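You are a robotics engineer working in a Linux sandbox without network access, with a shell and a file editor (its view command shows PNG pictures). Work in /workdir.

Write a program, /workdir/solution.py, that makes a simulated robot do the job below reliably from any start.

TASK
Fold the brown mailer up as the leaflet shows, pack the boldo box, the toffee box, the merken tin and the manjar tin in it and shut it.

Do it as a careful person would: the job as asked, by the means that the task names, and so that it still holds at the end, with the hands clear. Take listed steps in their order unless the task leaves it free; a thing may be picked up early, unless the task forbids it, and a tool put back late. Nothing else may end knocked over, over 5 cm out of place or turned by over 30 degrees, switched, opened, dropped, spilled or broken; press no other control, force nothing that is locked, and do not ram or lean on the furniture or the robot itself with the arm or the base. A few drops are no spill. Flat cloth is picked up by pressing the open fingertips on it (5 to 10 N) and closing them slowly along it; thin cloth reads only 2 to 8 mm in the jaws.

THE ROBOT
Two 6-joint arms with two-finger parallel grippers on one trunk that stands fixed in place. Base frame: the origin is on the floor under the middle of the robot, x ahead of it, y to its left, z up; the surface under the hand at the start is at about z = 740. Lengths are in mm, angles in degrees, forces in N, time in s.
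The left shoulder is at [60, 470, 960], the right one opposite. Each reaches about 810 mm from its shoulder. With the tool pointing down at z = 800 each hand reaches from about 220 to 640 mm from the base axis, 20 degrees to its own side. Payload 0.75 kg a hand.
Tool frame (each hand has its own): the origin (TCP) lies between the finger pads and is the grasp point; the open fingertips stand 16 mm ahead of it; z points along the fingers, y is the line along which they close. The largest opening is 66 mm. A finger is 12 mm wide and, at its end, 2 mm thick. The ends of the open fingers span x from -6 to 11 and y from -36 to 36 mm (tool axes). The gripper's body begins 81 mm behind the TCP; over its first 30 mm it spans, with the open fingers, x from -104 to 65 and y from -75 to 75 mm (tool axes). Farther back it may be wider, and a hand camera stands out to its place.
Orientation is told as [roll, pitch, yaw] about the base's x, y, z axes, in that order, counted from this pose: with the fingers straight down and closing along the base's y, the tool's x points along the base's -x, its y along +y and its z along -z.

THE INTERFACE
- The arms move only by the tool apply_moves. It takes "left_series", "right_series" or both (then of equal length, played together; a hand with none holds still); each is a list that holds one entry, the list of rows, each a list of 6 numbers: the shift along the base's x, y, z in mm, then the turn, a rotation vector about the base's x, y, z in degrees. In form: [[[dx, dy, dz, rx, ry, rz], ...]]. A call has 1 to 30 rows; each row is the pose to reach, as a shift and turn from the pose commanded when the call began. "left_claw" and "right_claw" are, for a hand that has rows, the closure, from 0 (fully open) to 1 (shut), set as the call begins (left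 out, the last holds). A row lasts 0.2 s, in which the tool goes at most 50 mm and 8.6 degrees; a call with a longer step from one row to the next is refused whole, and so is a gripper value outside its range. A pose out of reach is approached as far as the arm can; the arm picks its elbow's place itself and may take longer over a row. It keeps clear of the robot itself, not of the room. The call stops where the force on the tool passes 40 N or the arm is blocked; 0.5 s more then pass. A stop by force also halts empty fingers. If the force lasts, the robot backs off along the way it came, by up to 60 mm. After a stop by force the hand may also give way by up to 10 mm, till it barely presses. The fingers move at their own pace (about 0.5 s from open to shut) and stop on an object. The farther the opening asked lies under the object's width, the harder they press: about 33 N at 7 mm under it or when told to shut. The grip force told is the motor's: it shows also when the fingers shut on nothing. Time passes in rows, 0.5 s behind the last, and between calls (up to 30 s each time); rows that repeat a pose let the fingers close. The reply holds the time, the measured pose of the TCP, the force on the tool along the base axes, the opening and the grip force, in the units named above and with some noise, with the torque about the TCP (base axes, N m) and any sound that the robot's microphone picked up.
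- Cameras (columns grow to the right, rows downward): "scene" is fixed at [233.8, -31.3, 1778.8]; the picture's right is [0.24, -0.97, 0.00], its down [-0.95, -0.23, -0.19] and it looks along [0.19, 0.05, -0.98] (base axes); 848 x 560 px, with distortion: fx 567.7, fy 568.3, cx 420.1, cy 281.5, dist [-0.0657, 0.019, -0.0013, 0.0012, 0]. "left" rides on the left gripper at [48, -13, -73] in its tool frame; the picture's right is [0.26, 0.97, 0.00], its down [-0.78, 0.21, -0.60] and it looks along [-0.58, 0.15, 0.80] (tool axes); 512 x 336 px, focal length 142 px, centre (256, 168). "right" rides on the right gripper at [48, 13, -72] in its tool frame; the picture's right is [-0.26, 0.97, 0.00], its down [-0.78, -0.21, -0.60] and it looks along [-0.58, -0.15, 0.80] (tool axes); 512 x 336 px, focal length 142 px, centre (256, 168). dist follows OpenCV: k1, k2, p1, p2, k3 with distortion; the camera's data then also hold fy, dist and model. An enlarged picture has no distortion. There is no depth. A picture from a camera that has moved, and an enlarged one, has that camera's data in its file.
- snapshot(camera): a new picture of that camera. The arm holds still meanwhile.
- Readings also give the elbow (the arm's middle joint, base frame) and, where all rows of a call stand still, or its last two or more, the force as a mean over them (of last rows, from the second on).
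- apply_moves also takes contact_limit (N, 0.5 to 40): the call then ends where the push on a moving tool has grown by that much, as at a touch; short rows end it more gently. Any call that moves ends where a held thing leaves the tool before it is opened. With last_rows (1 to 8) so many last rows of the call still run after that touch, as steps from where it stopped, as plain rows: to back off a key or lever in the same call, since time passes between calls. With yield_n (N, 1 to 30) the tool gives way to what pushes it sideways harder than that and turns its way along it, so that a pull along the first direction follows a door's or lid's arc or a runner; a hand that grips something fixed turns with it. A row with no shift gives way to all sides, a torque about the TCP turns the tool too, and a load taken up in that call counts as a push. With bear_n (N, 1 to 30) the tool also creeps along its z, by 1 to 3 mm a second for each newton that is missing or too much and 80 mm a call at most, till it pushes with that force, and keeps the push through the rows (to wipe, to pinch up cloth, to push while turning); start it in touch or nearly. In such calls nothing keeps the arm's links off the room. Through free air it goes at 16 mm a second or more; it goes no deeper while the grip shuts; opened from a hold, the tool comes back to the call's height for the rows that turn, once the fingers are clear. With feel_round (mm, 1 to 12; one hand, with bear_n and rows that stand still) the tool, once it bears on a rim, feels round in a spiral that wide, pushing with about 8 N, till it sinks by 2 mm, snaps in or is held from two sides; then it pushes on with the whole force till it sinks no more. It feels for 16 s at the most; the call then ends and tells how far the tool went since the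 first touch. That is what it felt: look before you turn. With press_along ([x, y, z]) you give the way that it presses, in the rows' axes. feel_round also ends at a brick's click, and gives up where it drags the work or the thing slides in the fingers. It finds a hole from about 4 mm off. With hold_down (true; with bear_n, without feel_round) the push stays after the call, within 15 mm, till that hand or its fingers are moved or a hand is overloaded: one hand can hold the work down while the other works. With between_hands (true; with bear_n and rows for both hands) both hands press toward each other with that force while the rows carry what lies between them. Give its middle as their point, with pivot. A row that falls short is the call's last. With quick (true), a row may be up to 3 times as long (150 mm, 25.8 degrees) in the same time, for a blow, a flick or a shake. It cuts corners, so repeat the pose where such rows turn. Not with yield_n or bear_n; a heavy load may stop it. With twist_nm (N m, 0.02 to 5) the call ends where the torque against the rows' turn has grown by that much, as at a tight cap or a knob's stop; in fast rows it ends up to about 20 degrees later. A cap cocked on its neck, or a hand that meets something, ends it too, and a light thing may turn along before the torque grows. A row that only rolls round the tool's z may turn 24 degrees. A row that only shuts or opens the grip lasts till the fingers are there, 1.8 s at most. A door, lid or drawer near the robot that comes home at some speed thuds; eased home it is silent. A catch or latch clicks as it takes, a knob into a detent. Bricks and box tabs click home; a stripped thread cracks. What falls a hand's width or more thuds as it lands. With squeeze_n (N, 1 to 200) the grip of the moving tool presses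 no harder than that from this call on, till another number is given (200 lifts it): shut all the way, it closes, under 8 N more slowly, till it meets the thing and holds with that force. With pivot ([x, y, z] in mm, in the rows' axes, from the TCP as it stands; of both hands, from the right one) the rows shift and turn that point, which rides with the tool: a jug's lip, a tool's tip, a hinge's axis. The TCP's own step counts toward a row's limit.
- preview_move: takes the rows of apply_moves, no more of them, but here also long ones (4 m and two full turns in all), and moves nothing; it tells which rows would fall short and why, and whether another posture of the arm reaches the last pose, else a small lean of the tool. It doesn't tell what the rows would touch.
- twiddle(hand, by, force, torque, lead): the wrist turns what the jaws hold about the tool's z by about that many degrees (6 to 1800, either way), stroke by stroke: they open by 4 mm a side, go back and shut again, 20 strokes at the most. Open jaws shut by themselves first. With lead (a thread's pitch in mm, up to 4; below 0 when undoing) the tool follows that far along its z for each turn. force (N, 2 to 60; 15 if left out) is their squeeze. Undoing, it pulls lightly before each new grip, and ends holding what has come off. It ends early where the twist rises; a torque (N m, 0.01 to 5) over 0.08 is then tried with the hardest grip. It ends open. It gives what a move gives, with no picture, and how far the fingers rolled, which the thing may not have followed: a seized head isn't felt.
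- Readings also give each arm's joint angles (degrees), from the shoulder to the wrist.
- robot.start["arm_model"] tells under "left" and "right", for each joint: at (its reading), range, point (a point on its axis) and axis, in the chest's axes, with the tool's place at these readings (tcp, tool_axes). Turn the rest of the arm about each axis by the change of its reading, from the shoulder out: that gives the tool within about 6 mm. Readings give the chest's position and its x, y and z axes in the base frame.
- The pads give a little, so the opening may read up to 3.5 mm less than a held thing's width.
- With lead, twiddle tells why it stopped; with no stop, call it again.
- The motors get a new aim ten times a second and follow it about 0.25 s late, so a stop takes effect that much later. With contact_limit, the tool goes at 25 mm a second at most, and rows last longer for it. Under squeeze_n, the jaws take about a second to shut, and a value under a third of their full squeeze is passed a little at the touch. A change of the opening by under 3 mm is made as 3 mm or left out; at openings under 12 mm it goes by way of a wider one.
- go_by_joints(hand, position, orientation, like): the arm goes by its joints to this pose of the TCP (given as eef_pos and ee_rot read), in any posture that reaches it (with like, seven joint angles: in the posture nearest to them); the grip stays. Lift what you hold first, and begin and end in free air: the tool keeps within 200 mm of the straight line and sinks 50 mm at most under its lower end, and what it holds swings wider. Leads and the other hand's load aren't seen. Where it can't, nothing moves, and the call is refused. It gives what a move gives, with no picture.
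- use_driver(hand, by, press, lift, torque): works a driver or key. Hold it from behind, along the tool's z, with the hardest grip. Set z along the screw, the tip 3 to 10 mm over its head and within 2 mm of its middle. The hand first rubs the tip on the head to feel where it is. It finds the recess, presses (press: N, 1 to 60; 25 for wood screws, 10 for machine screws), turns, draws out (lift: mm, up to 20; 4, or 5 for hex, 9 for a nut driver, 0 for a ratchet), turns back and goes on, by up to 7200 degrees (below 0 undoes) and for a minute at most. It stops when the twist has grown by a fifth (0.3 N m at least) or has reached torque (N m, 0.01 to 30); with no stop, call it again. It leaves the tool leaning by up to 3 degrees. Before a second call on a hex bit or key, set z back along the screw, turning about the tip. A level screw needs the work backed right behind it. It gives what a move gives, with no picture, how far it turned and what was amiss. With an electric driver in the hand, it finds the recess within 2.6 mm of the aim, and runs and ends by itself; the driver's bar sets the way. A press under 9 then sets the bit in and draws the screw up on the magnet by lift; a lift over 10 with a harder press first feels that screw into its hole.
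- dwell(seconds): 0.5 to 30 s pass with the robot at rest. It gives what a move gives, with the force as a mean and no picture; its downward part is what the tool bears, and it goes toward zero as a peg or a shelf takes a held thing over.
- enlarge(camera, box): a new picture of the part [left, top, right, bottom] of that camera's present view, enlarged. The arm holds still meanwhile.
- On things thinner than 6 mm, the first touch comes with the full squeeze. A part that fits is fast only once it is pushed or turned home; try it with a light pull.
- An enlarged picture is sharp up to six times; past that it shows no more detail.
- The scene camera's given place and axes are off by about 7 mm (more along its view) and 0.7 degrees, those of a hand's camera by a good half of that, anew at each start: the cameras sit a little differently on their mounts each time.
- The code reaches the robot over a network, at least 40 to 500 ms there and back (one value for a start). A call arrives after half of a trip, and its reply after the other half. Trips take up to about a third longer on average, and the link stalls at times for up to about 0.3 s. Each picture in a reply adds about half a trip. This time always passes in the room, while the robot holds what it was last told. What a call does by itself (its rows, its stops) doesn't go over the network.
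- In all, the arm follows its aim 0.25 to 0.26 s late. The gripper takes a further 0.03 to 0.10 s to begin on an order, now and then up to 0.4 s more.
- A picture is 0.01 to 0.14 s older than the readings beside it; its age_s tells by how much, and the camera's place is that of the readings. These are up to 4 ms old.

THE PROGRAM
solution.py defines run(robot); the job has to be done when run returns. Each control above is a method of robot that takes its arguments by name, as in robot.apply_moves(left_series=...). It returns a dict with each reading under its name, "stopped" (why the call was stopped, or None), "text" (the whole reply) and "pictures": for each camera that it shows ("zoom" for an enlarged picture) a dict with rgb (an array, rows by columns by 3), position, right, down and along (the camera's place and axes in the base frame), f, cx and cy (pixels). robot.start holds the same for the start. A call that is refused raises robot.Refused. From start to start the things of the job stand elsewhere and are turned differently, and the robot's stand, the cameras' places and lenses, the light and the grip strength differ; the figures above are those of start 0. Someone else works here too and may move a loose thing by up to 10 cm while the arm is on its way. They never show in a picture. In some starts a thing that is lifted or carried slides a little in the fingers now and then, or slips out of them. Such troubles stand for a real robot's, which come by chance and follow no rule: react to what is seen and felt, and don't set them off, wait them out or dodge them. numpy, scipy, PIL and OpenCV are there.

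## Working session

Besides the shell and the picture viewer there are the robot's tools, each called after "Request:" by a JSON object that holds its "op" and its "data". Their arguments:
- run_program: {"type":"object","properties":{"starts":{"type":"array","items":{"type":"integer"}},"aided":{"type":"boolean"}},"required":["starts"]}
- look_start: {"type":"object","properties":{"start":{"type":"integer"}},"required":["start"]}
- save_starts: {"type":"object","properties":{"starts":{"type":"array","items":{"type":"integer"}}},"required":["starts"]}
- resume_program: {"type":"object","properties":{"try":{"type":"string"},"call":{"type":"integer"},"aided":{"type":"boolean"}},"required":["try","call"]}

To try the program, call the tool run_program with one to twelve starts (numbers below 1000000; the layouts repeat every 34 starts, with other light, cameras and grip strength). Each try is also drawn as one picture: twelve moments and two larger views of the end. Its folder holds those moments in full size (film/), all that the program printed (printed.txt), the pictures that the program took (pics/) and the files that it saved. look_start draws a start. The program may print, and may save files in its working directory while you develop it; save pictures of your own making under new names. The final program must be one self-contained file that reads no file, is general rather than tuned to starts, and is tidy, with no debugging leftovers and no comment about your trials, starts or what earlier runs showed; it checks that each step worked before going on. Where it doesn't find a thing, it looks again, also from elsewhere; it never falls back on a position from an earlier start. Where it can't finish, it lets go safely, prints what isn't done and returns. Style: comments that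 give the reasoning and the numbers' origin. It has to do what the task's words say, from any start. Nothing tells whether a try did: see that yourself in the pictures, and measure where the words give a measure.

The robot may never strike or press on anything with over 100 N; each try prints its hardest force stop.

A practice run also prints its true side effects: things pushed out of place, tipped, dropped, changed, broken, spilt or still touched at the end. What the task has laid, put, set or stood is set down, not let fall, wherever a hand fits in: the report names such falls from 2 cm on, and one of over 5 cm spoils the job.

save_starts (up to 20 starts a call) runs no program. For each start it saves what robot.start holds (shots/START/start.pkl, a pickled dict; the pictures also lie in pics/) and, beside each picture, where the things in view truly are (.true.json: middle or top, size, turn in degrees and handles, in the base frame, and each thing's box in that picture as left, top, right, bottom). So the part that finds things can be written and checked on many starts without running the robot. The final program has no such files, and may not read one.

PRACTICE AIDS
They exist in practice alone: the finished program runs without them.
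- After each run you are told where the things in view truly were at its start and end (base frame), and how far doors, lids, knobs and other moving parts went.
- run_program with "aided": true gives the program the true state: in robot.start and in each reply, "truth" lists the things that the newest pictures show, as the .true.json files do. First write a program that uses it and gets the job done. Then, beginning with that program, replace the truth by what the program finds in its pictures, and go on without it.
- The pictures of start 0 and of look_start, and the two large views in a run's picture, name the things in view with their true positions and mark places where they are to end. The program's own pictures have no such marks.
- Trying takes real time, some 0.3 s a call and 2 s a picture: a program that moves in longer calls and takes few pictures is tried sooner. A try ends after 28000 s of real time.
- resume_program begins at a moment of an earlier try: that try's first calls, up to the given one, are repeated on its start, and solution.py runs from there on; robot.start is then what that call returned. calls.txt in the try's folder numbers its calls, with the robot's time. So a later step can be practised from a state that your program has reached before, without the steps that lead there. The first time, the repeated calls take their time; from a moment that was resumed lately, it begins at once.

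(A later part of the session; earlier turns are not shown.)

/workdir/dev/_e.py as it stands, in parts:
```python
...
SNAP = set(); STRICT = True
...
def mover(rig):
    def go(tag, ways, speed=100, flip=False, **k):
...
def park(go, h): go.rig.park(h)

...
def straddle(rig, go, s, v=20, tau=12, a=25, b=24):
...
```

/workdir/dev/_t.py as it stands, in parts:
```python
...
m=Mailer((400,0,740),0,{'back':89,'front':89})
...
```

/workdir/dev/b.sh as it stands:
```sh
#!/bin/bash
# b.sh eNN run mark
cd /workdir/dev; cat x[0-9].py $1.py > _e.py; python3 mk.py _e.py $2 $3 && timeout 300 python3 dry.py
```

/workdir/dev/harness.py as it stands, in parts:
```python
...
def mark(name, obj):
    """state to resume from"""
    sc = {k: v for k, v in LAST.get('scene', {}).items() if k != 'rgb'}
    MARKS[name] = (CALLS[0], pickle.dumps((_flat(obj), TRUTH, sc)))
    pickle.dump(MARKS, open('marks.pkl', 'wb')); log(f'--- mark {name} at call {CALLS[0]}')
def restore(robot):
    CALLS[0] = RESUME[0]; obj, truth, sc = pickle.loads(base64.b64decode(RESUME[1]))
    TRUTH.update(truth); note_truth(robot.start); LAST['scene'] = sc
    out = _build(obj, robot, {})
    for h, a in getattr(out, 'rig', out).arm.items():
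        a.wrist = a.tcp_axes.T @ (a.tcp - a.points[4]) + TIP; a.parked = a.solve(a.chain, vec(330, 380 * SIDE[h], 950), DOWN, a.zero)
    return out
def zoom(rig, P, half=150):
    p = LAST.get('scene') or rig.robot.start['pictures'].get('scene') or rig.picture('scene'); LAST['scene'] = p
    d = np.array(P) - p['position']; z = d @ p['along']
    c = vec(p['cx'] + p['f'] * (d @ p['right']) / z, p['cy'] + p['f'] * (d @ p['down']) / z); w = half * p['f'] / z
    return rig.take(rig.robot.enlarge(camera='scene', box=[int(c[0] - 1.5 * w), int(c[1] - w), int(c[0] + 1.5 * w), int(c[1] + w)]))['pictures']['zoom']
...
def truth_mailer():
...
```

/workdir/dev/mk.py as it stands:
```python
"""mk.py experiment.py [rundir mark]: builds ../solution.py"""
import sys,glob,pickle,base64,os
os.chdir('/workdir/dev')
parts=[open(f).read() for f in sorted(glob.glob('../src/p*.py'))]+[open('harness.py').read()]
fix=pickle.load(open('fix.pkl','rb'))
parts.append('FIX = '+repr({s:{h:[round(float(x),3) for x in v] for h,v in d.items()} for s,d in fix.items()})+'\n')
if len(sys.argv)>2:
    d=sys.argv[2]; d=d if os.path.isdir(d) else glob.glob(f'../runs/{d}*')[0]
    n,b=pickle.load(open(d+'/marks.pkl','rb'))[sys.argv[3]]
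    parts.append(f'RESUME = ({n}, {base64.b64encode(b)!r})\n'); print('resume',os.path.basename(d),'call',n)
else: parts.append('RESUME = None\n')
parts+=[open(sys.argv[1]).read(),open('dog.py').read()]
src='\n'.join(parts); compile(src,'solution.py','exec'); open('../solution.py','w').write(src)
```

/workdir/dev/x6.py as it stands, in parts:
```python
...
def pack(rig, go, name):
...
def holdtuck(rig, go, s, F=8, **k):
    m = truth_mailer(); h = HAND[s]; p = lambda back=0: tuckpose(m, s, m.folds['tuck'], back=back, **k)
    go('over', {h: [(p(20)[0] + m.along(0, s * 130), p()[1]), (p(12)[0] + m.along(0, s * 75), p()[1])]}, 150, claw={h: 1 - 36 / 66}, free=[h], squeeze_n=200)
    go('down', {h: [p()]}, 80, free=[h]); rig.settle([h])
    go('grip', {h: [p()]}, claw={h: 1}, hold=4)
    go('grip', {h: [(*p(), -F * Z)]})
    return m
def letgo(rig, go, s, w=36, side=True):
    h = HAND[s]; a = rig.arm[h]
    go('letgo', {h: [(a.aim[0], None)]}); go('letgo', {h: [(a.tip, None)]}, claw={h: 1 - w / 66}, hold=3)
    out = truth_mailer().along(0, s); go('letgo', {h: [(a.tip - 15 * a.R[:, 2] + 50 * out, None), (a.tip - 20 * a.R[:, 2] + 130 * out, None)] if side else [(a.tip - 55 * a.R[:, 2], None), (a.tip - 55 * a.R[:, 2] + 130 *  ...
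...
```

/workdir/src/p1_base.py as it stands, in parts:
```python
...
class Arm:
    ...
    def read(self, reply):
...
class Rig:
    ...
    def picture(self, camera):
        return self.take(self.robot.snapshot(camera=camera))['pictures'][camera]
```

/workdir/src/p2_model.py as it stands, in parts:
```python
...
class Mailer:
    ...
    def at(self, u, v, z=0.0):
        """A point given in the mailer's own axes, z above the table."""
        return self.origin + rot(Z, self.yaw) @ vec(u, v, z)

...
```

```bash
cd /workdir/dev; for f in x5 x6 harness e21 e22 e23 e31 e32; do echo "#### $f"; cat $f.py; done
```

```text
#### x5
def sidetool(m, s, tilt, lead=20):
    return rot(m.along(1, 0), -s * tilt) @ rot(m.along(0, 1), -lead) @ tool(m.yaw, 0, 180 * 0) @ rot(Z, SPIN0)
SPIN0 = 180
def rollin2(rig, go, s, t2=-1, top=89, W=44, u=-35, lead=-16):
    m = truth_mailer(); h = HAND[s]; out = m.along(0, s); arm = rig.arm[h]; t0 = m.folds[h + ' outer']
    def pad(p, push=np.zeros(3), tilt=52, w=W): R = sidetool(m, s, tilt, lead); return (finger(p, R, w, out), R, push)
    def arc(th, d=16, off=0):
        k = m.but({h + ' outer': th})
        return pad(k.on(h + ' outer', u, s * (TOP - d), -CARD / 2 - off), -np.interp(th, (t0, 85), (0, 3)) * out, np.interp(th, (45, 88), (52, 35)))
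    p, R, _ = arc(t0, 0, 8)
    go('above', {h: [(p + 30 * out + 70 * Z, R), (p + 20 * out + 5 * Z, R)]}, 150, True, claw={h: 1 - W / 66}, free=[h], squeeze_n=200)
    go('in', {h: [arc(t0, 0, 6), arc(t0, 17, 4)]}, 40)
    servo(go, h, 'out', [arc(x) for x in np.linspace(t0, top, 8)], [out], tol=1.5)
    P = lambda d: m.at(u, s * (OUTER + 1.4 + (90 - top) * np.interp(d, (20, 40), (1, 0))), 60.3 - d)
    side = lambda: out * (out @ arm.push)
    servo(go, h, 'untilt', [pad(P(20), side(), 8)], [out])
    go('w40', {h: [pad(P(34), 0 * out, 3, 40)]}, 40, claw={h: 1 - 40 / 66}, hold=2)
    servo(go, h, 'deep', [pad(P(46), 0 * out, t2, 34)], [Z], claw={h: 1 - 34 / 66}, hold=2, tol=2)
    mark('deep', rig)
    go('w24', {h: [pad(P(46), 0 * out, t2, 24)]}, 40, claw={h: 1 - 24 / 66}, hold=3)
    go('w0', {h: [pad(P(46), 0 * out, t2, 9)]}, 40, claw={h: 1}, hold=6)
    go('w0', {h: [(None, None)]}, 40, hold=10)
    mark('shut', rig)
    for F in (12, 18, 24, 28):
        go('seat', {h: [(None, None, -F * Z)]}, 40, hold=10)
        if 'click' in LAST['r']['text']: break
    go('open', {h: [(arm.tip, arm.R)]}, 40, claw={h: max(0, 1 - (arm.width + 16) / 66)}, hold=3)
    go("up", {h: [(arm.tip + 60 * Z, sidetool(m, s, 2, lead)), (arm.tip + 100 * Z + m.along(-20, 20 * s), sidetool(m, s, 15, lead))]}, 60)
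def grab(rig, go, s, F=8, u=-20):
    m = truth_mailer(); h = HAND[s]; R = sidetool(m, s, 0, 0); P = m.at(u, s * 100, 35)
    go('above', {h: [(P + 90 * Z, R), (P + 40 * Z, R)]}, 150, claw={h: 1 - 30 / 66}, free=[h], squeeze_n=200)
    go('down', {h: [(P, R)]}, 80, free=[h]); rig.settle([h])
    go('grab', {h: [(P, R)]}, claw={h: 1}, hold=4)
    go('grab', {h: [(P, R, -F * Z)]})
def ungrab(rig, go, s):
    h = HAND[s]; a = rig.arm[h]
    go('ungrab', {h: [(a.aim[0], None)]}); go('ungrab', {h: [(a.tip, None)]}, claw={h: 1 - 30 / 66}, hold=3)
    go('ungrab', {h: [(a.tip + 100 * Z, None)]})
def precrease2(rig, go, s, top=150, wait=10, F=8, u=-15):
    m = truth_mailer(); h = HAND[s]; out = m.along(0, s); R = sidetool(m, s, 12, -4); H = m.at(u, s * TOP, CARD / 2); L = INNER_END - TOP
    def ray(g): return np.cos(np.radians(g)) * out + np.sin(np.radians(g)) * Z
    def pad(p, push=np.zeros(3)): return (finger(p, R, 66, out), R, push)
    def arc(g, f, off=0): return pad(H + (L + off) * ray(g) - 1.4 * ray(g + 90), -f * ray(g))
    E = m.at(u, s * INNER_END, 0.5)
    go('above', {h: [pad(E + 3 * out + 90 * Z), pad(E + 3 * out + 40 * Z)]}, 200, True, claw={h: 0}, free=[h])
    go('pre', {h: [pad(E + 3 * out + 10 * Z)]}, free=[h])
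    go('touch', {h: [pad(E + 3 * out), pad(E + 3 * out, -5 * Z)]}, 40)
    go('push', {h: [pad(E, -6 * Z - 5 * out), pad(E, -6 * Z - F * out)]}, 40)
    go('lift', {h: [arc(g, np.interp(g, (25, 65), (F, 3))) for g in np.linspace(0, 65, 14)]}, 40, hold=3)
    go('off', {h: [arc(45, 2), arc(30, 0, 3), arc(25, 0, 15)]}, 60)
    def tip(g, back=0):
        T = sidetool(m, s, np.interp(g, (70, 150), (44, 25)), 0)
        return (H + L * ray(g) - np.interp(g, (70, 150), (21, 10)) * ray(max(g, 69)) - 3 * ray(max(g, 69) + 90) + back * out, T)
    go('under', {h: [(tip(24, 45)[0] + 25 * Z, tip(24)[1]), tip(24, 20)]}, 80, claw={h: 1}, free=[h])
    g = 24
    for t in (45, 70, 110, top):
        go(f'arc{t}', {h: [tip(x) for x in np.linspace(g, t, 6)]}, 50); g = t
    rig.take(rig.robot.dwell(seconds=wait))
    go('back', {h: [tip(x) for x in np.linspace(top, 75, 7)] + [tip(75, 25)]}, 80)
#### x6
GOODS = {'boldo box': (1, 42, 30, 5, 49, 12), 'toffee box': (1, 40, 22, 5, 0, 12), 'manjar tin': (-1, 50, 30, 25, -47, 25), 'merken tin': (-1, 42, 30, -25, -48, 0)}
def pack(rig, go, name):
    s, w, H, u, v, lead = GOODS[name]; h = HAND[s]; arm = rig.arm[h]; m = truth_mailer(); t = TRUTH[name]
    R1 = sidetool(m, s, 0, lead); z = H - 15
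    yaws = [t['yaw'] - m.yaw + k for k in (-360, -180, 0, 180, 360)] if 'box' in name else [s * -30, 0, s * 30, -s * 60]
    P0 = vec(*t['centre'][:2], 740 + z); P1 = m.at(u, v, CARD + z)
    q1 = arm.posture(P1, R1, False); opts = []
    for y in yaws:
        q = arm.posture(P0, rot(Z, y) @ R1, False)
        if q is not None and arm.posture(P0 + 90 * Z, rot(Z, y) @ R1, False) is not None: opts.append((abs(q[5] - q1[5]), y))
    R0 = rot(Z, min(opts)[1]) @ R1
    go('over', {h: [(P0 + 90 * Z, R0), (P0 + 30 * Z, R0)]}, 150, claw={h: 0}, free=[h], squeeze_n=200); rig.settle([h])
    go('down', {h: [(P0, R0)]}, 80, free=[h]); rig.settle([h])
    go('grip', {h: [(P0, R0)]}, claw={h: 1}, hold=5)
    go('lift', {h: [(P0 + 85 * Z, R0)]}, 100)
    via = m.at(-25, s * 240, 100); rig.swing(h, arm.posture(via, R1, False))
    go('above2', {h: [(P1 + 80 * Z, R1), (P1 + 35 * Z, R1)]}, 100, free=[h]); rig.settle([h])
    go('set', {h: [(P1, R1), (P1, R1, -3 * Z)]}, 50)
    go('open', {h: [(P1, R1)]}, claw={h: 1 - (w + 5) / 66}, hold=4)
    go('up', {h: [(P1 + 70 * Z, R1), (via, R1)]}, 150)
    rig.picture('scene'); log('   ', name, m.own(np.array(TRUTH[name]['centre'])), TRUTH[name]['yaw'] - m.yaw, TRUTH[name]['tilt'])
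def tuckpose(m, s, th, tau=17, v=35, r=14, back=0, spin=0):
    k = m.but({'tuck': th}); Q, t = k.frame('tuck'); R = rot(m.along(0, -1), m.folds['back'] + m.folds['lid'] + th - 90) @ tool(m.yaw - 90 * s, tau, spin)
    return (k.on('tuck', TUCK + r, s * v) - back * R[:, 2], R)
def holdtuck(rig, go, s, F=8, **k):
    m = truth_mailer(); h = HAND[s]; p = lambda back=0: tuckpose(m, s, m.folds['tuck'], back=back, **k)
    go('over', {h: [(p(20)[0] + m.along(0, s * 130), p()[1]), (p(12)[0] + m.along(0, s * 75), p()[1])]}, 150, claw={h: 1 - 36 / 66}, free=[h], squeeze_n=200)
    go('down', {h: [p()]}, 80, free=[h]); rig.settle([h])
    go('grip', {h: [p()]}, claw={h: 1}, hold=4)
    go('grip', {h: [(*p(), -F * Z)]})
    return m
def letgo(rig, go, s, w=36, side=True):
    h = HAND[s]; a = rig.arm[h]
    go('letgo', {h: [(a.aim[0], None)]}); go('letgo', {h: [(a.tip, None)]}, claw={h: 1 - w / 66}, hold=3)
    out = truth_mailer().along(0, s); go('letgo', {h: [(a.tip - 15 * a.R[:, 2] + 50 * out, None), (a.tip - 20 * a.R[:, 2] + 130 * out, None)] if side else [(a.tip - 55 * a.R[:, 2], None), (a.tip - 55 * a.R[:, 2] + 130 * out, None)]})
def wingpush(rig, go, s, top=145, wait=29, az=(22, -15), rad=37, tilt=62):
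    m = truth_mailer(); h = HAND[s]; name = f'{h} wing'; a0 = m.folds[name]
    def pose(al, off=0, back=0):
        k = m.but({name: al}); Q, t = k.frame(name); n = -Q[:, 2]
        R = tool(m.yaw - s * (90 + np.interp(al, (0, 140), az)), tilt, 0)
        return (k.on(name, 178, s * (WING + rad), -CARD / 2) + n * (7 * abs(n @ R[:, 0]) + 2 * abs(n @ R[:, 1]) + off) - back * R[:, 2], R)
    go('over', {h: [pose(a0, 10, 80), pose(a0, 10, 45)]}, 200, claw={h: 1}, free=[h])
    go('near', {h: [pose(a0, 8)]}, 60, free=[h])
    al = a0
    for t in (45, 90, top):
        go(f'wing{t}', {h: [pose(x) for x in np.linspace(al, t, 5)]}, 50); al = t
    rig.take(rig.robot.dwell(seconds=wait)); go('held', {h: [pose(al)]})
    go('back', {h: [pose(x) for x in np.linspace(al, 85, 6)] + [pose(75, 4)]}, 120)
    go('out', {h: [pose(75, 4, 100)]}, 120)
def tuckroll(rig, go, s, m, top=105, lid=42, wait=10, **k):
    h = HAND[s]; th = 0
    for t in (30, 70, top):
        go(f'tuck{t}', {h: [(*tuckpose(m, s, x, **k), -8 * Z) for x in np.linspace(th, t, 5)]}, 60); th = t
    rig.take(rig.robot.dwell(seconds=wait)); go('held', {h: [(None, None, -8 * Z)]})
    for t in (1 / 3, 2 / 3, 1):
        go('lid', {h: [(*tuckpose(m.but({'lid': x * lid}), s, top - x * (lid + 12), **k), -10 * Z) for x in np.linspace(t - 1 / 3, t, 4)]}, 50)
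    rig.take(rig.robot.dwell(seconds=wait))
    go('back', {h: [(*tuckpose(m.but({'lid': x}), s, top - lid - 12, **k), -5 * Z) for x in np.linspace(lid, 0.6 * lid, 4)]}, 50)
    letgo(rig, go, s, side=False)
def straddle(rig, go, s, v=20, tau=12, a=25, b=24):
    m = truth_mailer(); h = HAND[s]; arm = rig.arm[h]; l0, t0 = m.folds['lid'], m.folds['tuck']
    def AB(l, t):
        k = m.but({'lid': l, 'tuck': t}); return k.on('lid', TUCK - a, s * v, -CARD / 2), k.on('tuck', TUCK + b, s * v, -CARD / 2)
    def axes(pitch): return rot(m.along(0, -1), pitch) @ tool(m.yaw - 90 * s, tau, 0)
    def both(l, t, push=0):
        A, B = AB(l, t); d = m.own(A) - m.own(B); R = axes(np.degrees(np.arctan2(d[2], d[0])))
        return ((A + B) / 2 - 1.5 * R[:, 2], R, push * R[:, 2])
    def claw(l, t, under=0): A, B = AB(l, t); return {h: np.clip(1 - (np.linalg.norm(A - B) - under) / 66, 0, 1)}
    l1, t1 = max(52, l0 + 4), t0 + 12; A, B = AB(l1, t1); w = np.linalg.norm(A - B); R1 = both(l1, t1)[1]
    def front(l, t, up=0): return (finger(AB(l, t)[1] + (1.5 + up) * Z, R1, w, m.along(-1, 0)), R1)
    go('over', {h: [front(l0, t0, 70), front(l0, t0, 12)]}, 150, claw=claw(l1, t1), free=[h], squeeze_n=200); rig.settle([h])
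    go('touch', {h: [front(l0 + x * (l1 - l0), t0 + x * (t1 - t0)) for x in np.linspace(0, 1, 6)] + [both(l1, t1, 2)]}, 40)
    for t in (85, 100, 110):
        go('bend', {h: [both(l1, t, 2)]}, 30, claw=claw(l1, t, 2), hold=3)
    mark('bent', rig)
    for l in (62, 70, 78):
        go('enter', {h: [both(l, 110 if l < 75 else 102, 2)]}, 30)
    R = both(78, 102)[1]; w = arm.width + 16
    def rear(l, push=0, up=0): return (finger(AB(l, 90)[0] + (1.5 + up) * Z, R, w, m.along(1, 0)), R, -push * Z)
    go('widen', {h: [rear(79, 2)]}, 30, claw={h: 1 - w / 66}, hold=2)
    go('press', {h: [rear(85, 4), rear(91, 10)]}, 30)
    rig.take(rig.robot.dwell(seconds=30)); go('held', {h: [rear(91, 10)]})
    go('up', {h: [rear(91), rear(91, 0, 70)]}, 60)
#### harness

# ---------------------------------------------------------------- practice harness
import pickle, base64, traceback, builtins
np.set_printoptions(precision=1, suppress=True, linewidth=220)
_log = open('log.txt', 'w')
def log(*a): builtins.print(*a, file=_log, flush=True)
TRUTH = {}; CALLS = [0]; MARKS = {}; LAST = {}
SHORT = {'left': 'L', 'right': 'R', 'front': 'f', 'back': 'b', 'outer': 'out', 'inner': 'in', 'wall': '', 'lid wing': 'wing', ' flap': '', ' ': ''}
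def short(k):
    for a, b in SHORT.items(): k = k.replace(a, b)
    return k
def note_truth(r):
    for t in r.get('truth') or []: TRUTH[t['name'].replace('brown mailer ', '')] = dict(t, call=CALLS[0])
def angles(tag=''):
    if 'brown mailer' not in TRUTH: return
    m = TRUTH['brown mailer']
    log('   >>', tag, m['centre'], m['yaw'] + 90, 'tilt', m['tilt'], ' '.join(f"{short(k)}={t['now']:.0f}" for k, t in sorted(TRUTH.items()) if abs(t.get('now', 0)) > 0.9))
def show(rig, tag, hs=HANDS, M=None):
    f = (lambda p: p) if M is None else M
    log(f"[{CALLS[0]}] {tag}", *[f"| {h[0]} {f(rig.arm[h].tip)} err {rig.arm[h].tip - rig.arm[h].aim[0]} F {np.round(rig.arm[h].force).astype(int)} w {rig.arm[h].width:.1f}" for h in hs])
class Logged:
    def __init__(s, robot): s._r = robot; s.start = robot.start; s.Refused = robot.Refused; note_truth(robot.start)
    def __getattr__(s, k):
        f = getattr(s._r, k)
        def g(*a, **kw):
            r = f(*a, **kw); CALLS[0] += 1; note_truth(r); LAST['r'] = r
            extra = [l for l in r['text'].split('\n') if l and not l.startswith(('t:', 'stops so far', 'left_', 'right_', 'chest', 'left joints', 'right joints', 'truth', 'picture'))]
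            if extra and k not in ('snapshot', 'enlarge'): log(f'   ![{CALLS[0]}]', ' / '.join(extra)[:300])
            return r
        return g
def _flat(o):
    if isinstance(o, Logged) or type(o).__name__ == 'Watched': return ('@robot',)
    if globals().get(type(o).__name__) is type(o): return ('@obj', id(o), type(o).__name__, _flat(o.__dict__))
    if type(o) is dict: return {k: _flat(v) for k, v in o.items()}
    if type(o) in (list, tuple): return type(o)(_flat(v) for v in o)
    return o
def _build(o, robot, seen):
    if type(o) is tuple and o and isinstance(o[0], str) and o[0] == '@robot': return robot
    if type(o) is tuple and o and isinstance(o[0], str) and o[0] == '@obj':
        if o[1] not in seen:
            c = globals()[o[2]]; seen[o[1]] = x = c.__new__(c); x.__dict__.update(_build(o[3], robot, seen))
        return seen[o[1]]
    if type(o) is dict: return {k: _build(v, robot, seen) for k, v in o.items()}
    if type(o) in (list, tuple): return type(o)(_build(v, robot, seen) for v in o)
    return o
def mark(name, obj):
    """state to resume from"""
    sc = {k: v for k, v in LAST.get('scene', {}).items() if k != 'rgb'}
    MARKS[name] = (CALLS[0], pickle.dumps((_flat(obj), TRUTH, sc)))
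    pickle.dump(MARKS, open('marks.pkl', 'wb')); log(f'--- mark {name} at call {CALLS[0]}')
def restore(robot):
    CALLS[0] = RESUME[0]; obj, truth, sc = pickle.loads(base64.b64decode(RESUME[1]))
    TRUTH.update(truth); note_truth(robot.start); LAST['scene'] = sc
    out = _build(obj, robot, {})
    for h, a in getattr(out, 'rig', out).arm.items():
        a.wrist = a.tcp_axes.T @ (a.tcp - a.points[4]) + TIP; a.parked = a.solve(a.chain, vec(330, 380 * SIDE[h], 950), DOWN, a.zero)
    return out
def zoom(rig, P, half=150):
    p = LAST.get('scene') or rig.robot.start['pictures'].get('scene') or rig.picture('scene'); LAST['scene'] = p
    d = np.array(P) - p['position']; z = d @ p['along']
    c = vec(p['cx'] + p['f'] * (d @ p['right']) / z, p['cy'] + p['f'] * (d @ p['down']) / z); w = half * p['f'] / z
    return rig.take(rig.robot.enlarge(camera='scene', box=[int(c[0] - 1.5 * w), int(c[1] - w), int(c[0] + 1.5 * w), int(c[1] + w)]))['pictures']['zoom']
def true_frame():
    m = TRUTH['brown mailer']; return vec(*m['centre'][:2], 740), rot(Z, m['yaw'] + 90)
def M(u, v, z=0.):
    o, R = true_frame(); return o + R @ vec(u, v, z)
def Mi(p):
    o, R = true_frame(); return R.T @ (p - o)
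def guarded(f):
    def run(robot):
        try: f(Logged(robot))
        except Exception: log(traceback.format_exc()[-900:]); builtins.print('EXC', traceback.format_exc()[-200:])
    return run
def truth_mailer():
    m = TRUTH['brown mailer']; f = {}
    for k, t in TRUTH.items():
        if 'now' in t:
            n = k.replace(' wall top', ' top').replace(' wall', '').replace('lid wing', 'wing').replace(' flap', ''); f[n] = t['now']
    out = Mailer([*m['centre'][:2], 740], m['yaw'] + 90, f)
    for name, e, kids in (('back', 1, ('lid', 'left lid wing', 'right lid wing', 'left back ear', 'right back ear')), ('front', -1, ('left front ear', 'right front ear'))):
        age = TRUTH.get(name + ' wall', {}).get('call', -1)
        for k in kids:
            t = TRUTH.get(k)
            if t and t.get('call', -1) > age and abs(t['now']) < 12 and abs(f.get('lid', 0)) < 3:
                p = out.own(np.array(t['centre'])); age = t['call']; out.folds[name] = np.degrees(np.arctan2(p[2] - 1.4, e * p[0] - FRONT))
    return out
#### e21
LIMIT = 900
@guarded
def run(robot):
    rig = restore(robot); go = mover(rig); m = truth_mailer()
    for a in rig.arm.values(): a.wrist = a.tcp_axes.T @ (a.tcp - a.points[4]) + TIP
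    s = 1; e = 1; SNAP.update(('shut', 'half', 'out', 'held'))
    drag(rig, go, m, Mailer((280, 30, 740), -2))
    earlift(rig, go, s, e, 45); unpin(rig, go, -s)
    earroll(rig, go, s, e, -5, 124, 58, wait=15, pin=lambda: pin(go, -s, u=15))
    mark('r', rig)
    sideroll(rig, go, s, e, (90, 120, 141), wait=29, unpin=lambda: (unpin(rig, go, -s), park(go, HAND[-s])))
    mark('back', rig)
    zoom(rig, m.at(0, 0, 50), 200)
#### e22
LIMIT = 900
@guarded
def run(robot):
    rig = restore(robot); go = mover(rig); m = truth_mailer()
    s = 1; e = -1; SNAP.update(('shut', 'half', 'out', 'held'))
    drag(rig, go, m, Mailer((385, 15, 740), -9), u=-12)
    earlift(rig, go, s, e, 45); unpin(rig, go, -s)
    earroll(rig, go, s, e, 25, 120, 54, wait=15, pin=lambda: pin(go, -s, u=-25, v=70))
    mark('r', rig)
    sideroll(rig, go, s, e, (90, 120, 140), tau=37, v=128, wait=29, unpin=lambda: (unpin(rig, go, -s), park(go, HAND[-s])))
    mark('front', rig)
    zoom(rig, m.at(0, 0, 50), 200)
#### e23
LIMIT = 900
@guarded
def run(robot):
    rig = restore(robot); go = mover(rig); m = truth_mailer()
    s = 1; SNAP.update(('held', 'out', 'ear45', 'ear90'))
    pin(go, -s, u=-10, v=10, force=14, tilt=25)
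    earpush(rig, go, s, 1); mark('be', rig)
    earpush(rig, go, s, -1, az=(25, 0)); mark('fe', rig)
    zoom(rig, m.at(0, 60, 50), 120)
#### e31
LIMIT = 900
@guarded
def run(robot):
    rig = restore(robot); go = mover(rig); m = truth_mailer(); s = -1
    SNAP.update(["lift", "off", "arc45", "arc70", "arc110", "arc150", 'arc55', 'arc165', 'back', 'out', 'out45', 'in', 'open', 'up', 'w24', 'w0', 'seat'])
    grab(rig, go, -s)
    precrease2(rig, go, s, wait=10); mark('pre', rig)
    scoop(rig, go, s, wait=5); mark('set', rig)
    rollin2(rig, go, s)
    ungrab(rig, go, -s); park(go, 'left'); park(go, 'right'); go('up', {'left': [(None, None)]}); mark('in', rig); zoom(rig, m.at(0, 0, 30), 150)
#### e32
LIMIT = 900
@guarded
def run(robot):
    rig = restore(robot); go = mover(rig); m = truth_mailer()
    SNAP.update(['wing45', 'wing90', 'held', 'out', 'tuck30', 'tuck70', 'lid', 'letgo'])
    for n in ('manjar tin', 'merken tin'): pack(rig, go, n)
    park(go, 'right')
    for n in ('boldo box', 'toffee box'): pack(rig, go, n)
    park(go, 'left'); zoom(rig, m.at(0, 0, 30), 150); rig.picture('scene'); mark('packed', rig)
    holdtuck(rig, go, -1); wingpush(rig, go, 1); letgo(rig, go, -1); park(go, 'right'); park(go, 'left'); rig.picture('scene'); mark('w1', rig)
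    m = holdtuck(rig, go, 1); wingpush(rig, go, -1); park(go, 'right'); mark('w2', rig)
    tuckroll(rig, go, 1, m); park(go, 'left'); go('up', {'left': [(None, None)]}); rig.picture('scene'); mark('tuck', rig); zoom(rig, m.at(0, 0, 60), 150)
```

```bash
cd /workdir/dev; cat > e33.py <<'E'
LIMIT = 900
@guarded
def run(robot):
    rig = restore(robot); go = mover(rig); m = truth_mailer()
    SNAP.update(['touch', 'bend', 'enter', 'widen', 'press', 'held', 'up'])
    straddle(rig, go, 1); park(go, 'left'); go('up', {'left': [(None, None)]}); rig.picture('scene'); mark('shut', rig); zoom(rig, m.at(0, 0, 60), 150)
E
WATCH=lid,tuck,wing,front ./b.sh e33 079 tuck; cat dry.py
```

```text
resume 079_start23 call 561
--- mark shut at call 591

['held', 'up', 'up']
565 touch l {'fing-/tuck': -16, 'fing+/lid': -14, 'fing+/tuck': -20}
567 bend l {'fing+/lid': -2, 'fing+/tuck': -27}
569 bend l {'fing+/lid': 3, 'fing+/tuck': -27}
571 bend l {'fing+/tuck': -27}
573 enter l {'fing+/tuck': -27}
575 enter l {'fing+/tuck': -6, 'rail/tuck': 3}
577 enter l {'fing-/front': 0, 'rail/tuck': 1}
579 widen l {'fing-/front': -4, 'rail/tuck': 1}
581 press l {'fing-/front': 3, 'rail/tuck': -1}
584 held l {'fing-/front': 5}
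586 up l {'fing-/front': 4, 'rail/tuck': 6, 'fing+/tuck': -1}
588 None l {'fing+/lid': -2, 'fing+/tuck': -3, 'fing-/lid': 4, 'fing-/tuck': 3}
"""dry run of ../solution.py (a resume build) on a kinematic stand-in; catches exceptions and reach errors"""
import os,pickle,base64,copy,sys
os.makedirs('/workdir/tmp/dry',exist_ok=True); os.chdir('/workdir/tmp/dry')
G={'__name__':'sol','DRY':1}; exec(compile(open('/workdir/solution.py').read(),'solution.py','exec'),G); globals().update({k:G[k] for k in ('np','Rotation','rot','DOWN','TIP','HANDS')})
O={}; exec(open('/workdir/dev/off.py').read(),O); WATCH=os.environ.get('WATCH','lid,tuck,wing').split(','); HITS={}
def check(s,h):
    a=s.arm[h]; tip,R=a.true(s.q[h])[:2]; m=G['truth_mailer'](); other=[k for k in HANDS if k!=h][0]
    for c in O['clear'](m,h,tip,R,s.w[h],(other,*s.arm[other].true(s.q[other])[:2],s.w[other]),lim=6).split(', '):
        k,d=c.rsplit(' ',1)
        if k=='hands' and int(d)<25 or 'plate' in k or 'table' in k and not k.startswith('fing') or any(w in k for w in WATCH):
            key=(G['CALLS'][0]+1,h[0]); HITS.setdefault(key,{}); HITS[key][k]=min(HITS[key].get(k,99),int(d))
class Fake:
    n=0
    class Refused(Exception): pass
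    def __init__(s):
        o=G['_build'](pickle.loads(base64.b64decode(G['RESUME'][1]))[0],None,{}); rig=getattr(o,'rig',o); s.arm=rig.arm
        s.cmd={h:(a.command[0]-a.command[1]@TIP,a.command[1]) for h,a in s.arm.items()}; s.w={h:a.width for h,a in s.arm.items()}; s.q={h:a.q for h,a in s.arm.items()}
        s.start=s.reply()
    def reply(s):
        r={'text':'','stopped':None,'pictures':{k:{'position':np.array([0,0,1700.]),'along':np.array([0,0,-1.]),'right':np.array([0,-1.,0]),'down':np.array([-1.,0,0]),'f':500,'cx':0,'cy':0,'rgb':np.zeros((336,512,3),'u1')} for k in('scene','zoom','left','right')}}
        for h,a in s.arm.items():
            p,R=a.chain(s.q[h])[:2]; r[h+'_eef_pos']=p-R@TIP; r[h+'_ee_rot']=Rotation.from_matrix(R@DOWN.T).as_euler('xyz',degrees=True)
            r[h+'_joint angles']=np.insert(s.q[h],2,0); r[h+'_contact_force']=[0,0,0]; r[h+'_wrist_torque']=[0,0,0]; r[h+'_gripper_width']=s.w[h]; r[h+'_grip_force']=0
        return r
    def apply_moves(s,**k):
        for h,a in s.arm.items():
            if h+'_series' not in k: continue
            p0,R0=s.cmd[h]
            for row in np.array(k[h+'_series'][0]):
                p,R=p0+row[:3],rot(row[3:])@R0; q=a.solve(a.chain,p+R@TIP,R,s.q[h])
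                if q is None: print('no ik',h,p); continue
                if np.abs(q-s.q[h]).max()>25: print('fast joints',h,np.round(s.q[h]),np.round(q))
                s.q[h]=q; s.n+=1
                if s.n%2==0: check(s,h)
            s.cmd[h]=(p,R); check(s,h)
            if h+'_claw' in k: s.w[h]=66*(1-k[h+'_claw'])
        return s.reply()
    def go_by_joints(s,hand,position,orientation,like):
        q0=s.q[hand]
        for k in np.linspace(0,1,9)[1:]: s.q[hand]=q0+k*(np.delete(like,2)-q0); check(s,hand)
        s.q[hand]=np.delete(like,2); s.cmd[hand]=(np.array(position),Rotation.from_euler('xyz',orientation,degrees=True).as_matrix()@DOWN); return s.reply()
    def __getattr__(s,k): return lambda *a,**kw: s.reply()
G['Arm'].command_for=lambda a,q,strain,drag: a.chain(q+0*strain)[:2]
G['_inner_run'](Fake())
L=open('log.txt').read().split('\n'); print('\n'.join(l[:150] for l in L[-(4 if any('Traceback' in l or 'Error' in l or 'Failed' in l for l in L) else 2):])); print([l.split()[1] for l in L if l.startswith('[')][-3:])

tags={int(k[1]):k[2] for k in (__import__("re").match(r"\[(\d+)\] (\S+)",l) for l in L) if k}
for (n,h),d in HITS.items(): print(n,tags.get(n,tags.get(n+1)),h,d)
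```

Request:
{"op": "resume_program", "data": {"try": "079_start23", "call": 561, "aided": true}}

```text
start 23: the program ran to its end; ended at 1260 s after 0 calls; force stops 0; side effects: parcel toffee is still touched; picture: runs/080_start23/film.png
truly, at the start (base frame, mm): brown mailer middle [358.0, -11.0, 741.0], turned -96.0 degrees; boldo box middle [606.0, 305.0, 755.0], turned 84.0 degrees; brown mailer inside top [362.0, -12.0, 743.0], turned -96.0 degrees; toffee box middle [384.0, 352.0, 751.0], turned 166.0 degrees; merken tin middle [440.0, -312.0, 755.0], turned -35.0 degrees; manjar tin middle [524.0, -247.0, 755.0], turned -176.0 degrees; brown mailer left inner wall middle [379.0, 186.0, 741.0], turned to 0.0 degrees (shut 90.0, open 0.0); brown mailer right outer wall middle [343.0, -143.0, 741.0], turned to -0.0 degrees (shut 90.0, open 0.0); brown mailer left wall top middle [376.0, 154.0, 741.0], turned to 0.0 degrees (shut 90.0, open 0.0); brown mailer right wall top middle [340.0, -176.0, 741.0], turned to 0.0 degrees (shut 90.0, open 0.0); brown mailer right front ear middle [260.0, -126.0, 741.0], turned to -0.0 degrees (shut 90.0, open 0.0); brown mailer left outer wall middle [372.0, 121.0, 741.0], turned to -0.0 degrees (shut 90.0, open 0.0); brown mailer right inner wall middle [336.0, -208.0, 741.0], turned to 0.0 degrees (shut 90.0, open 0.0); brown mailer right back ear middle [428.0, -145.0, 741.0], turned to 0.0 degrees (shut 90.0, open 0.0); brown mailer left front ear middle [287.0, 122.0, 741.0], turned to -0.0 degrees (shut 90.0, open 0.0); brown mailer left back ear middle [455.0, 104.0, 741.0], turned to 0.0 degrees (shut 90.0, open 0.0)
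truly, at the end (base frame, mm): brown mailer middle [407.0, -12.0, 741.0], turned -127.0 degrees; boldo box middle [427.0, 26.0, 758.0], turned -34.0 degrees; brown mailer inside top [410.0, -15.0, 743.0], turned -127.0 degrees; toffee box middle [505.0, 493.0, 1207.0], turned 99.0 degrees; merken tin middle [363.0, -15.0, 758.0], turned -59.0 degrees; manjar tin middle [395.0, -60.0, 758.0], turned 114.0 degrees; brown mailer right lid wing middle [382.0, -136.0, 856.0], turned to 1.0 degrees (shut 90.0, open 0.0); brown mailer tuck flap middle [449.0, -44.0, 936.0], turned to -1.3 degrees (shut 90.0, open 0.0); brown mailer right wall top middle [347.0, -92.0, 801.0], turned to 81.5 degrees (shut 90.0, open 0.0); brown mailer lid middle [451.0, -45.0, 855.0], turned to 1.5 degrees (shut 90.0, open 0.0); brown mailer right back ear middle [372.0, -111.0, 770.0], turned to 89.5 degrees (shut 90.0, open 0.0); brown mailer right outer wall middle [345.0, -95.0, 771.0], turned to 89.6 degrees (shut 90.0, open 0.0); brown mailer right inner wall middle [349.0, -89.0, 773.0], turned to 97.7 degrees (shut 90.0, open 0.0); brown mailer back wall middle [452.0, -46.0, 771.0], turned to 90.3 degrees (shut 90.0, open 0.0); brown mailer front wall middle [362.0, 22.0, 771.0], turned to 89.6 degrees (shut 90.0, open 0.0); brown mailer left lid wing middle [511.0, 50.0, 856.0], turned to 21.9 degrees (shut 90.0, open 0.0)
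truly, parts that move: brown mailer left inner wall turns from 90 (shut) to 0 (open) degrees: 0 at the start, 0 to 95.5 on the way, 95.1 at the end; brown mailer right outer wall turns from 90 (shut) to 0 (open) degrees: -0 at the start, -0 to 89.6 on the way, 89.6 at the end; brown mailer left wall top turns from 90 (shut) to 0 (open) degrees: 0 at the start, 0 to 84.2 on the way, 84.2 at the end; brown mailer right wall top turns from 90 (shut) to 0 (open) degrees: 0 at the start, 0 to 81.5 on the way, 81.5 at the end; brown mailer right front ear turns from 90 (shut) to 0 (open) degrees: -0 at the start, -0 to -0 on the way, -0 at the end; brown mailer left outer wall turns from 90 (shut) to 0 (open) degrees: -0 at the start, -0 to 89.6 on the way, 89.6 at the end; brown mailer right inner wall turns from 90 (shut) to 0 (open) degrees: 0 at the start, 0 to 98.7 on the way, 97.7 at the end; brown mailer right back ear turns from 90 (shut) to 0 (open) degrees: 0 at the start, 0 to 89.5 on the way, 89.5 at the end
EXC ~~~~~~~~^^^^^^^^^^^^^^^^^^^^
  File "solution.py", line 332, in travel
    raise Failed(f'the {hand} hand cannot reach {np.round(tip)}')
<run_path>.Failed: the left hand cannot reach [479. -41. 992.]
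```

```bash
cd /workdir/dev; python3 - <<'E'
s=open('x6.py').read()
s=s.replace("GOODS = {'boldo box': (1, 42, 30, 5, 49, 12), 'toffee box': (1, 40, 22, 5, 0, 12), 'manjar tin': (-1, 50, 30, 25, -47, 25), 'merken tin': (-1, 42, 30, -25, -48, 0)}",
"GOODS = {'boldo box': (1, 42, 30, 3, 51, 12), 'toffee box': (1, 40, 22, -10, 3, 8), 'manjar tin': (-1, 50, 30, 25, -47, 25), 'merken tin': (-1, 42, 30, -27, -49, 0)}")
s=s.replace("z = H - 15","z = H - 14").replace("claw={h: 1 - (w + 5) / 66}","claw={h: 1 - (w + 4) / 66}")
open('x6.py','w').write(s)
E
cat > e34.py <<'E'
LIMIT = 900
@guarded
def run(robot):
    rig = restore(robot); go = mover(rig); m = truth_mailer()
    SNAP.update(['lid', 'letgo', 'touch', 'bend', 'enter', 'widen', 'press', 'held'])
    for n in ('toffee box', 'boldo box'): pack(rig, go, n)
    park(go, 'left')
    for n in ('manjar tin', 'merken tin'): pack(rig, go, n)
    park(go, 'right'); zoom(rig, m.at(0, 0, 30), 150); rig.picture('scene'); mark('packed', rig)
    holdtuck(rig, go, -1); wingpush(rig, go, 1); letgo(rig, go, -1); park(go, 'right'); park(go, 'left'); rig.picture('scene'); mark('w1', rig)
    m = holdtuck(rig, go, 1); wingpush(rig, go, -1); park(go, 'right'); mark('w2', rig)
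    tuckroll(rig, go, 1, m); park(go, 'left'); go('up', {'left': [(None, None)]}); rig.picture('scene'); mark('tuck', rig); zoom(rig, m.at(0, 0, 60), 150)
    if 'DRY' in globals(): return
    straddle(rig, go, 1); park(go, 'left'); go('up', {'left': [(None, None)]}); rig.picture('scene'); mark('shut', rig); zoom(rig, m.at(0, 0, 60), 150)
E
WATCH=xx ./b.sh e34 078 in
```

```text
resume 078_start23 call 391
--- mark tuck at call 512

['letgo', 'letgo', 'up']
```

Request:
{"op": "resume_program", "data": {"try": "078_start23", "call": 391, "aided": true}}

```text
start 23: the program ran to its end; ended at 1327 s after 193 calls; force stops 0; side effects: none; picture: runs/081_start23/film.png
truly, at the start (base frame, mm): brown mailer middle [358.0, -11.0, 741.0], turned -96.0 degrees; boldo box middle [606.0, 305.0, 755.0], turned 84.0 degrees; brown mailer inside top [362.0, -12.0, 743.0], turned -96.0 degrees; toffee box middle [384.0, 352.0, 751.0], turned 166.0 degrees; merken tin middle [440.0, -312.0, 755.0], turned -35.0 degrees; manjar tin middle [524.0, -247.0, 755.0], turned -176.0 degrees; brown mailer left inner wall middle [379.0, 186.0, 741.0], turned to 0.0 degrees (shut 90.0, open 0.0); brown mailer right outer wall middle [343.0, -143.0, 741.0], turned to -0.0 degrees (shut 90.0, open 0.0); brown mailer left wall top middle [376.0, 154.0, 741.0], turned to 0.0 degrees (shut 90.0, open 0.0); brown mailer right wall top middle [340.0, -176.0, 741.0], turned to 0.0 degrees (shut 90.0, open 0.0); brown mailer right front ear middle [260.0, -126.0, 741.0], turned to -0.0 degrees (shut 90.0, open 0.0); brown mailer left outer wall middle [372.0, 121.0, 741.0], turned to -0.0 degrees (shut 90.0, open 0.0); brown mailer right inner wall middle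 [336.0, -208.0, 741.0], turned to 0.0 degrees (shut 90.0, open 0.0); brown mailer right back ear middle [428.0, -145.0, 741.0], turned to 0.0 degrees (shut 90.0, open 0.0); brown mailer left front ear middle [287.0, 122.0, 741.0], turned to -0.0 degrees (shut 90.0, open 0.0); brown mailer left back ear middle [455.0, 104.0, 741.0], turned to 0.0 degrees (shut 90.0, open 0.0)
truly, at the end (base frame, mm): brown mailer middle [422.0, -2.0, 741.0], turned -93.0 degrees; brown mailer inside top [426.0, -2.0, 743.0], turned -93.0 degrees; toffee box middle [408.0, 7.0, 754.0], turned 3.0 degrees; brown mailer right lid wing middle [414.0, -94.0, 815.0], turned to 89.6 degrees (shut 90.0, open 0.0); brown mailer tuck flap middle [364.0, 1.0, 853.0], turned to 58.1 degrees (shut 90.0, open 0.0); brown mailer right wall top middle [417.0, -102.0, 801.0], turned to 81.3 degrees (shut 90.0, open 0.0); brown mailer right front ear middle [386.0, -100.0, 769.0], turned to 89.5 degrees (shut 90.0, open 0.0); brown mailer lid middle [432.0, -3.0, 832.0], turned to 53.8 degrees (shut 90.0, open 0.0); brown mailer right outer wall middle [417.0, -105.0, 771.0], turned to 89.6 degrees (shut 90.0, open 0.0); brown mailer right inner wall middle [417.0, -98.0, 773.0], turned to 97.9 degrees (shut 90.0, open 0.0); brown mailer right back ear middle [448.0, -104.0, 769.0], turned to 89.5 degrees (shut 90.0, open 0.0); brown mailer front wall middle [366.0, 1.0, 771.0], turned to 90.9 degrees (shut 90.0, open 0.0); brown mailer back wall middle [478.0, -5.0, 771.0], turned to 91.2 degrees (shut 90.0, open 0.0); brown mailer left lid wing middle [424.0, 91.0, 815.0], turned to 88.0 degrees (shut 90.0, open 0.0); brown mailer left wall top middle [427.0, 98.0, 801.0], turned to 84.4 degrees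 (shut 90.0, open 0.0); brown mailer left outer wall middle [428.0, 101.0, 771.0], turned to 89.6 degrees (shut 90.0, open 0.0)
truly, parts that move: brown mailer left inner wall turns from 90 (shut) to 0 (open) degrees: 0 at the start, 0 to 95.5 on the way, 94.9 at the end; brown mailer right outer wall turns from 90 (shut) to 0 (open) degrees: -0 at the start, -0 to 89.6 on the way, 89.6 at the end; brown mailer left wall top turns from 90 (shut) to 0 (open) degrees: 0 at the start, 0 to 84.4 on the way, 84.4 at the end; brown mailer right wall top turns from 90 (shut) to 0 (open) degrees: 0 at the start, 0 to 81.3 on the way, 81.3 at the end; brown mailer right front ear turns from 90 (shut) to 0 (open) degrees: -0 at the start, -0 to 89.5 on the way, 89.5 at the end; brown mailer left outer wall turns from 90 (shut) to 0 (open) degrees: -0 at the start, -0 to 89.6 on the way, 89.6 at the end; brown mailer right inner wall turns from 90 (shut) to 0 (open) degrees: 0 at the start, 0 to 98.7 on the way, 97.9 at the end; brown mailer right back ear turns from 90 (shut) to 0 (open) degrees: 0 at the start, 0 to 89.5 on the way, 89.5 at the end
```

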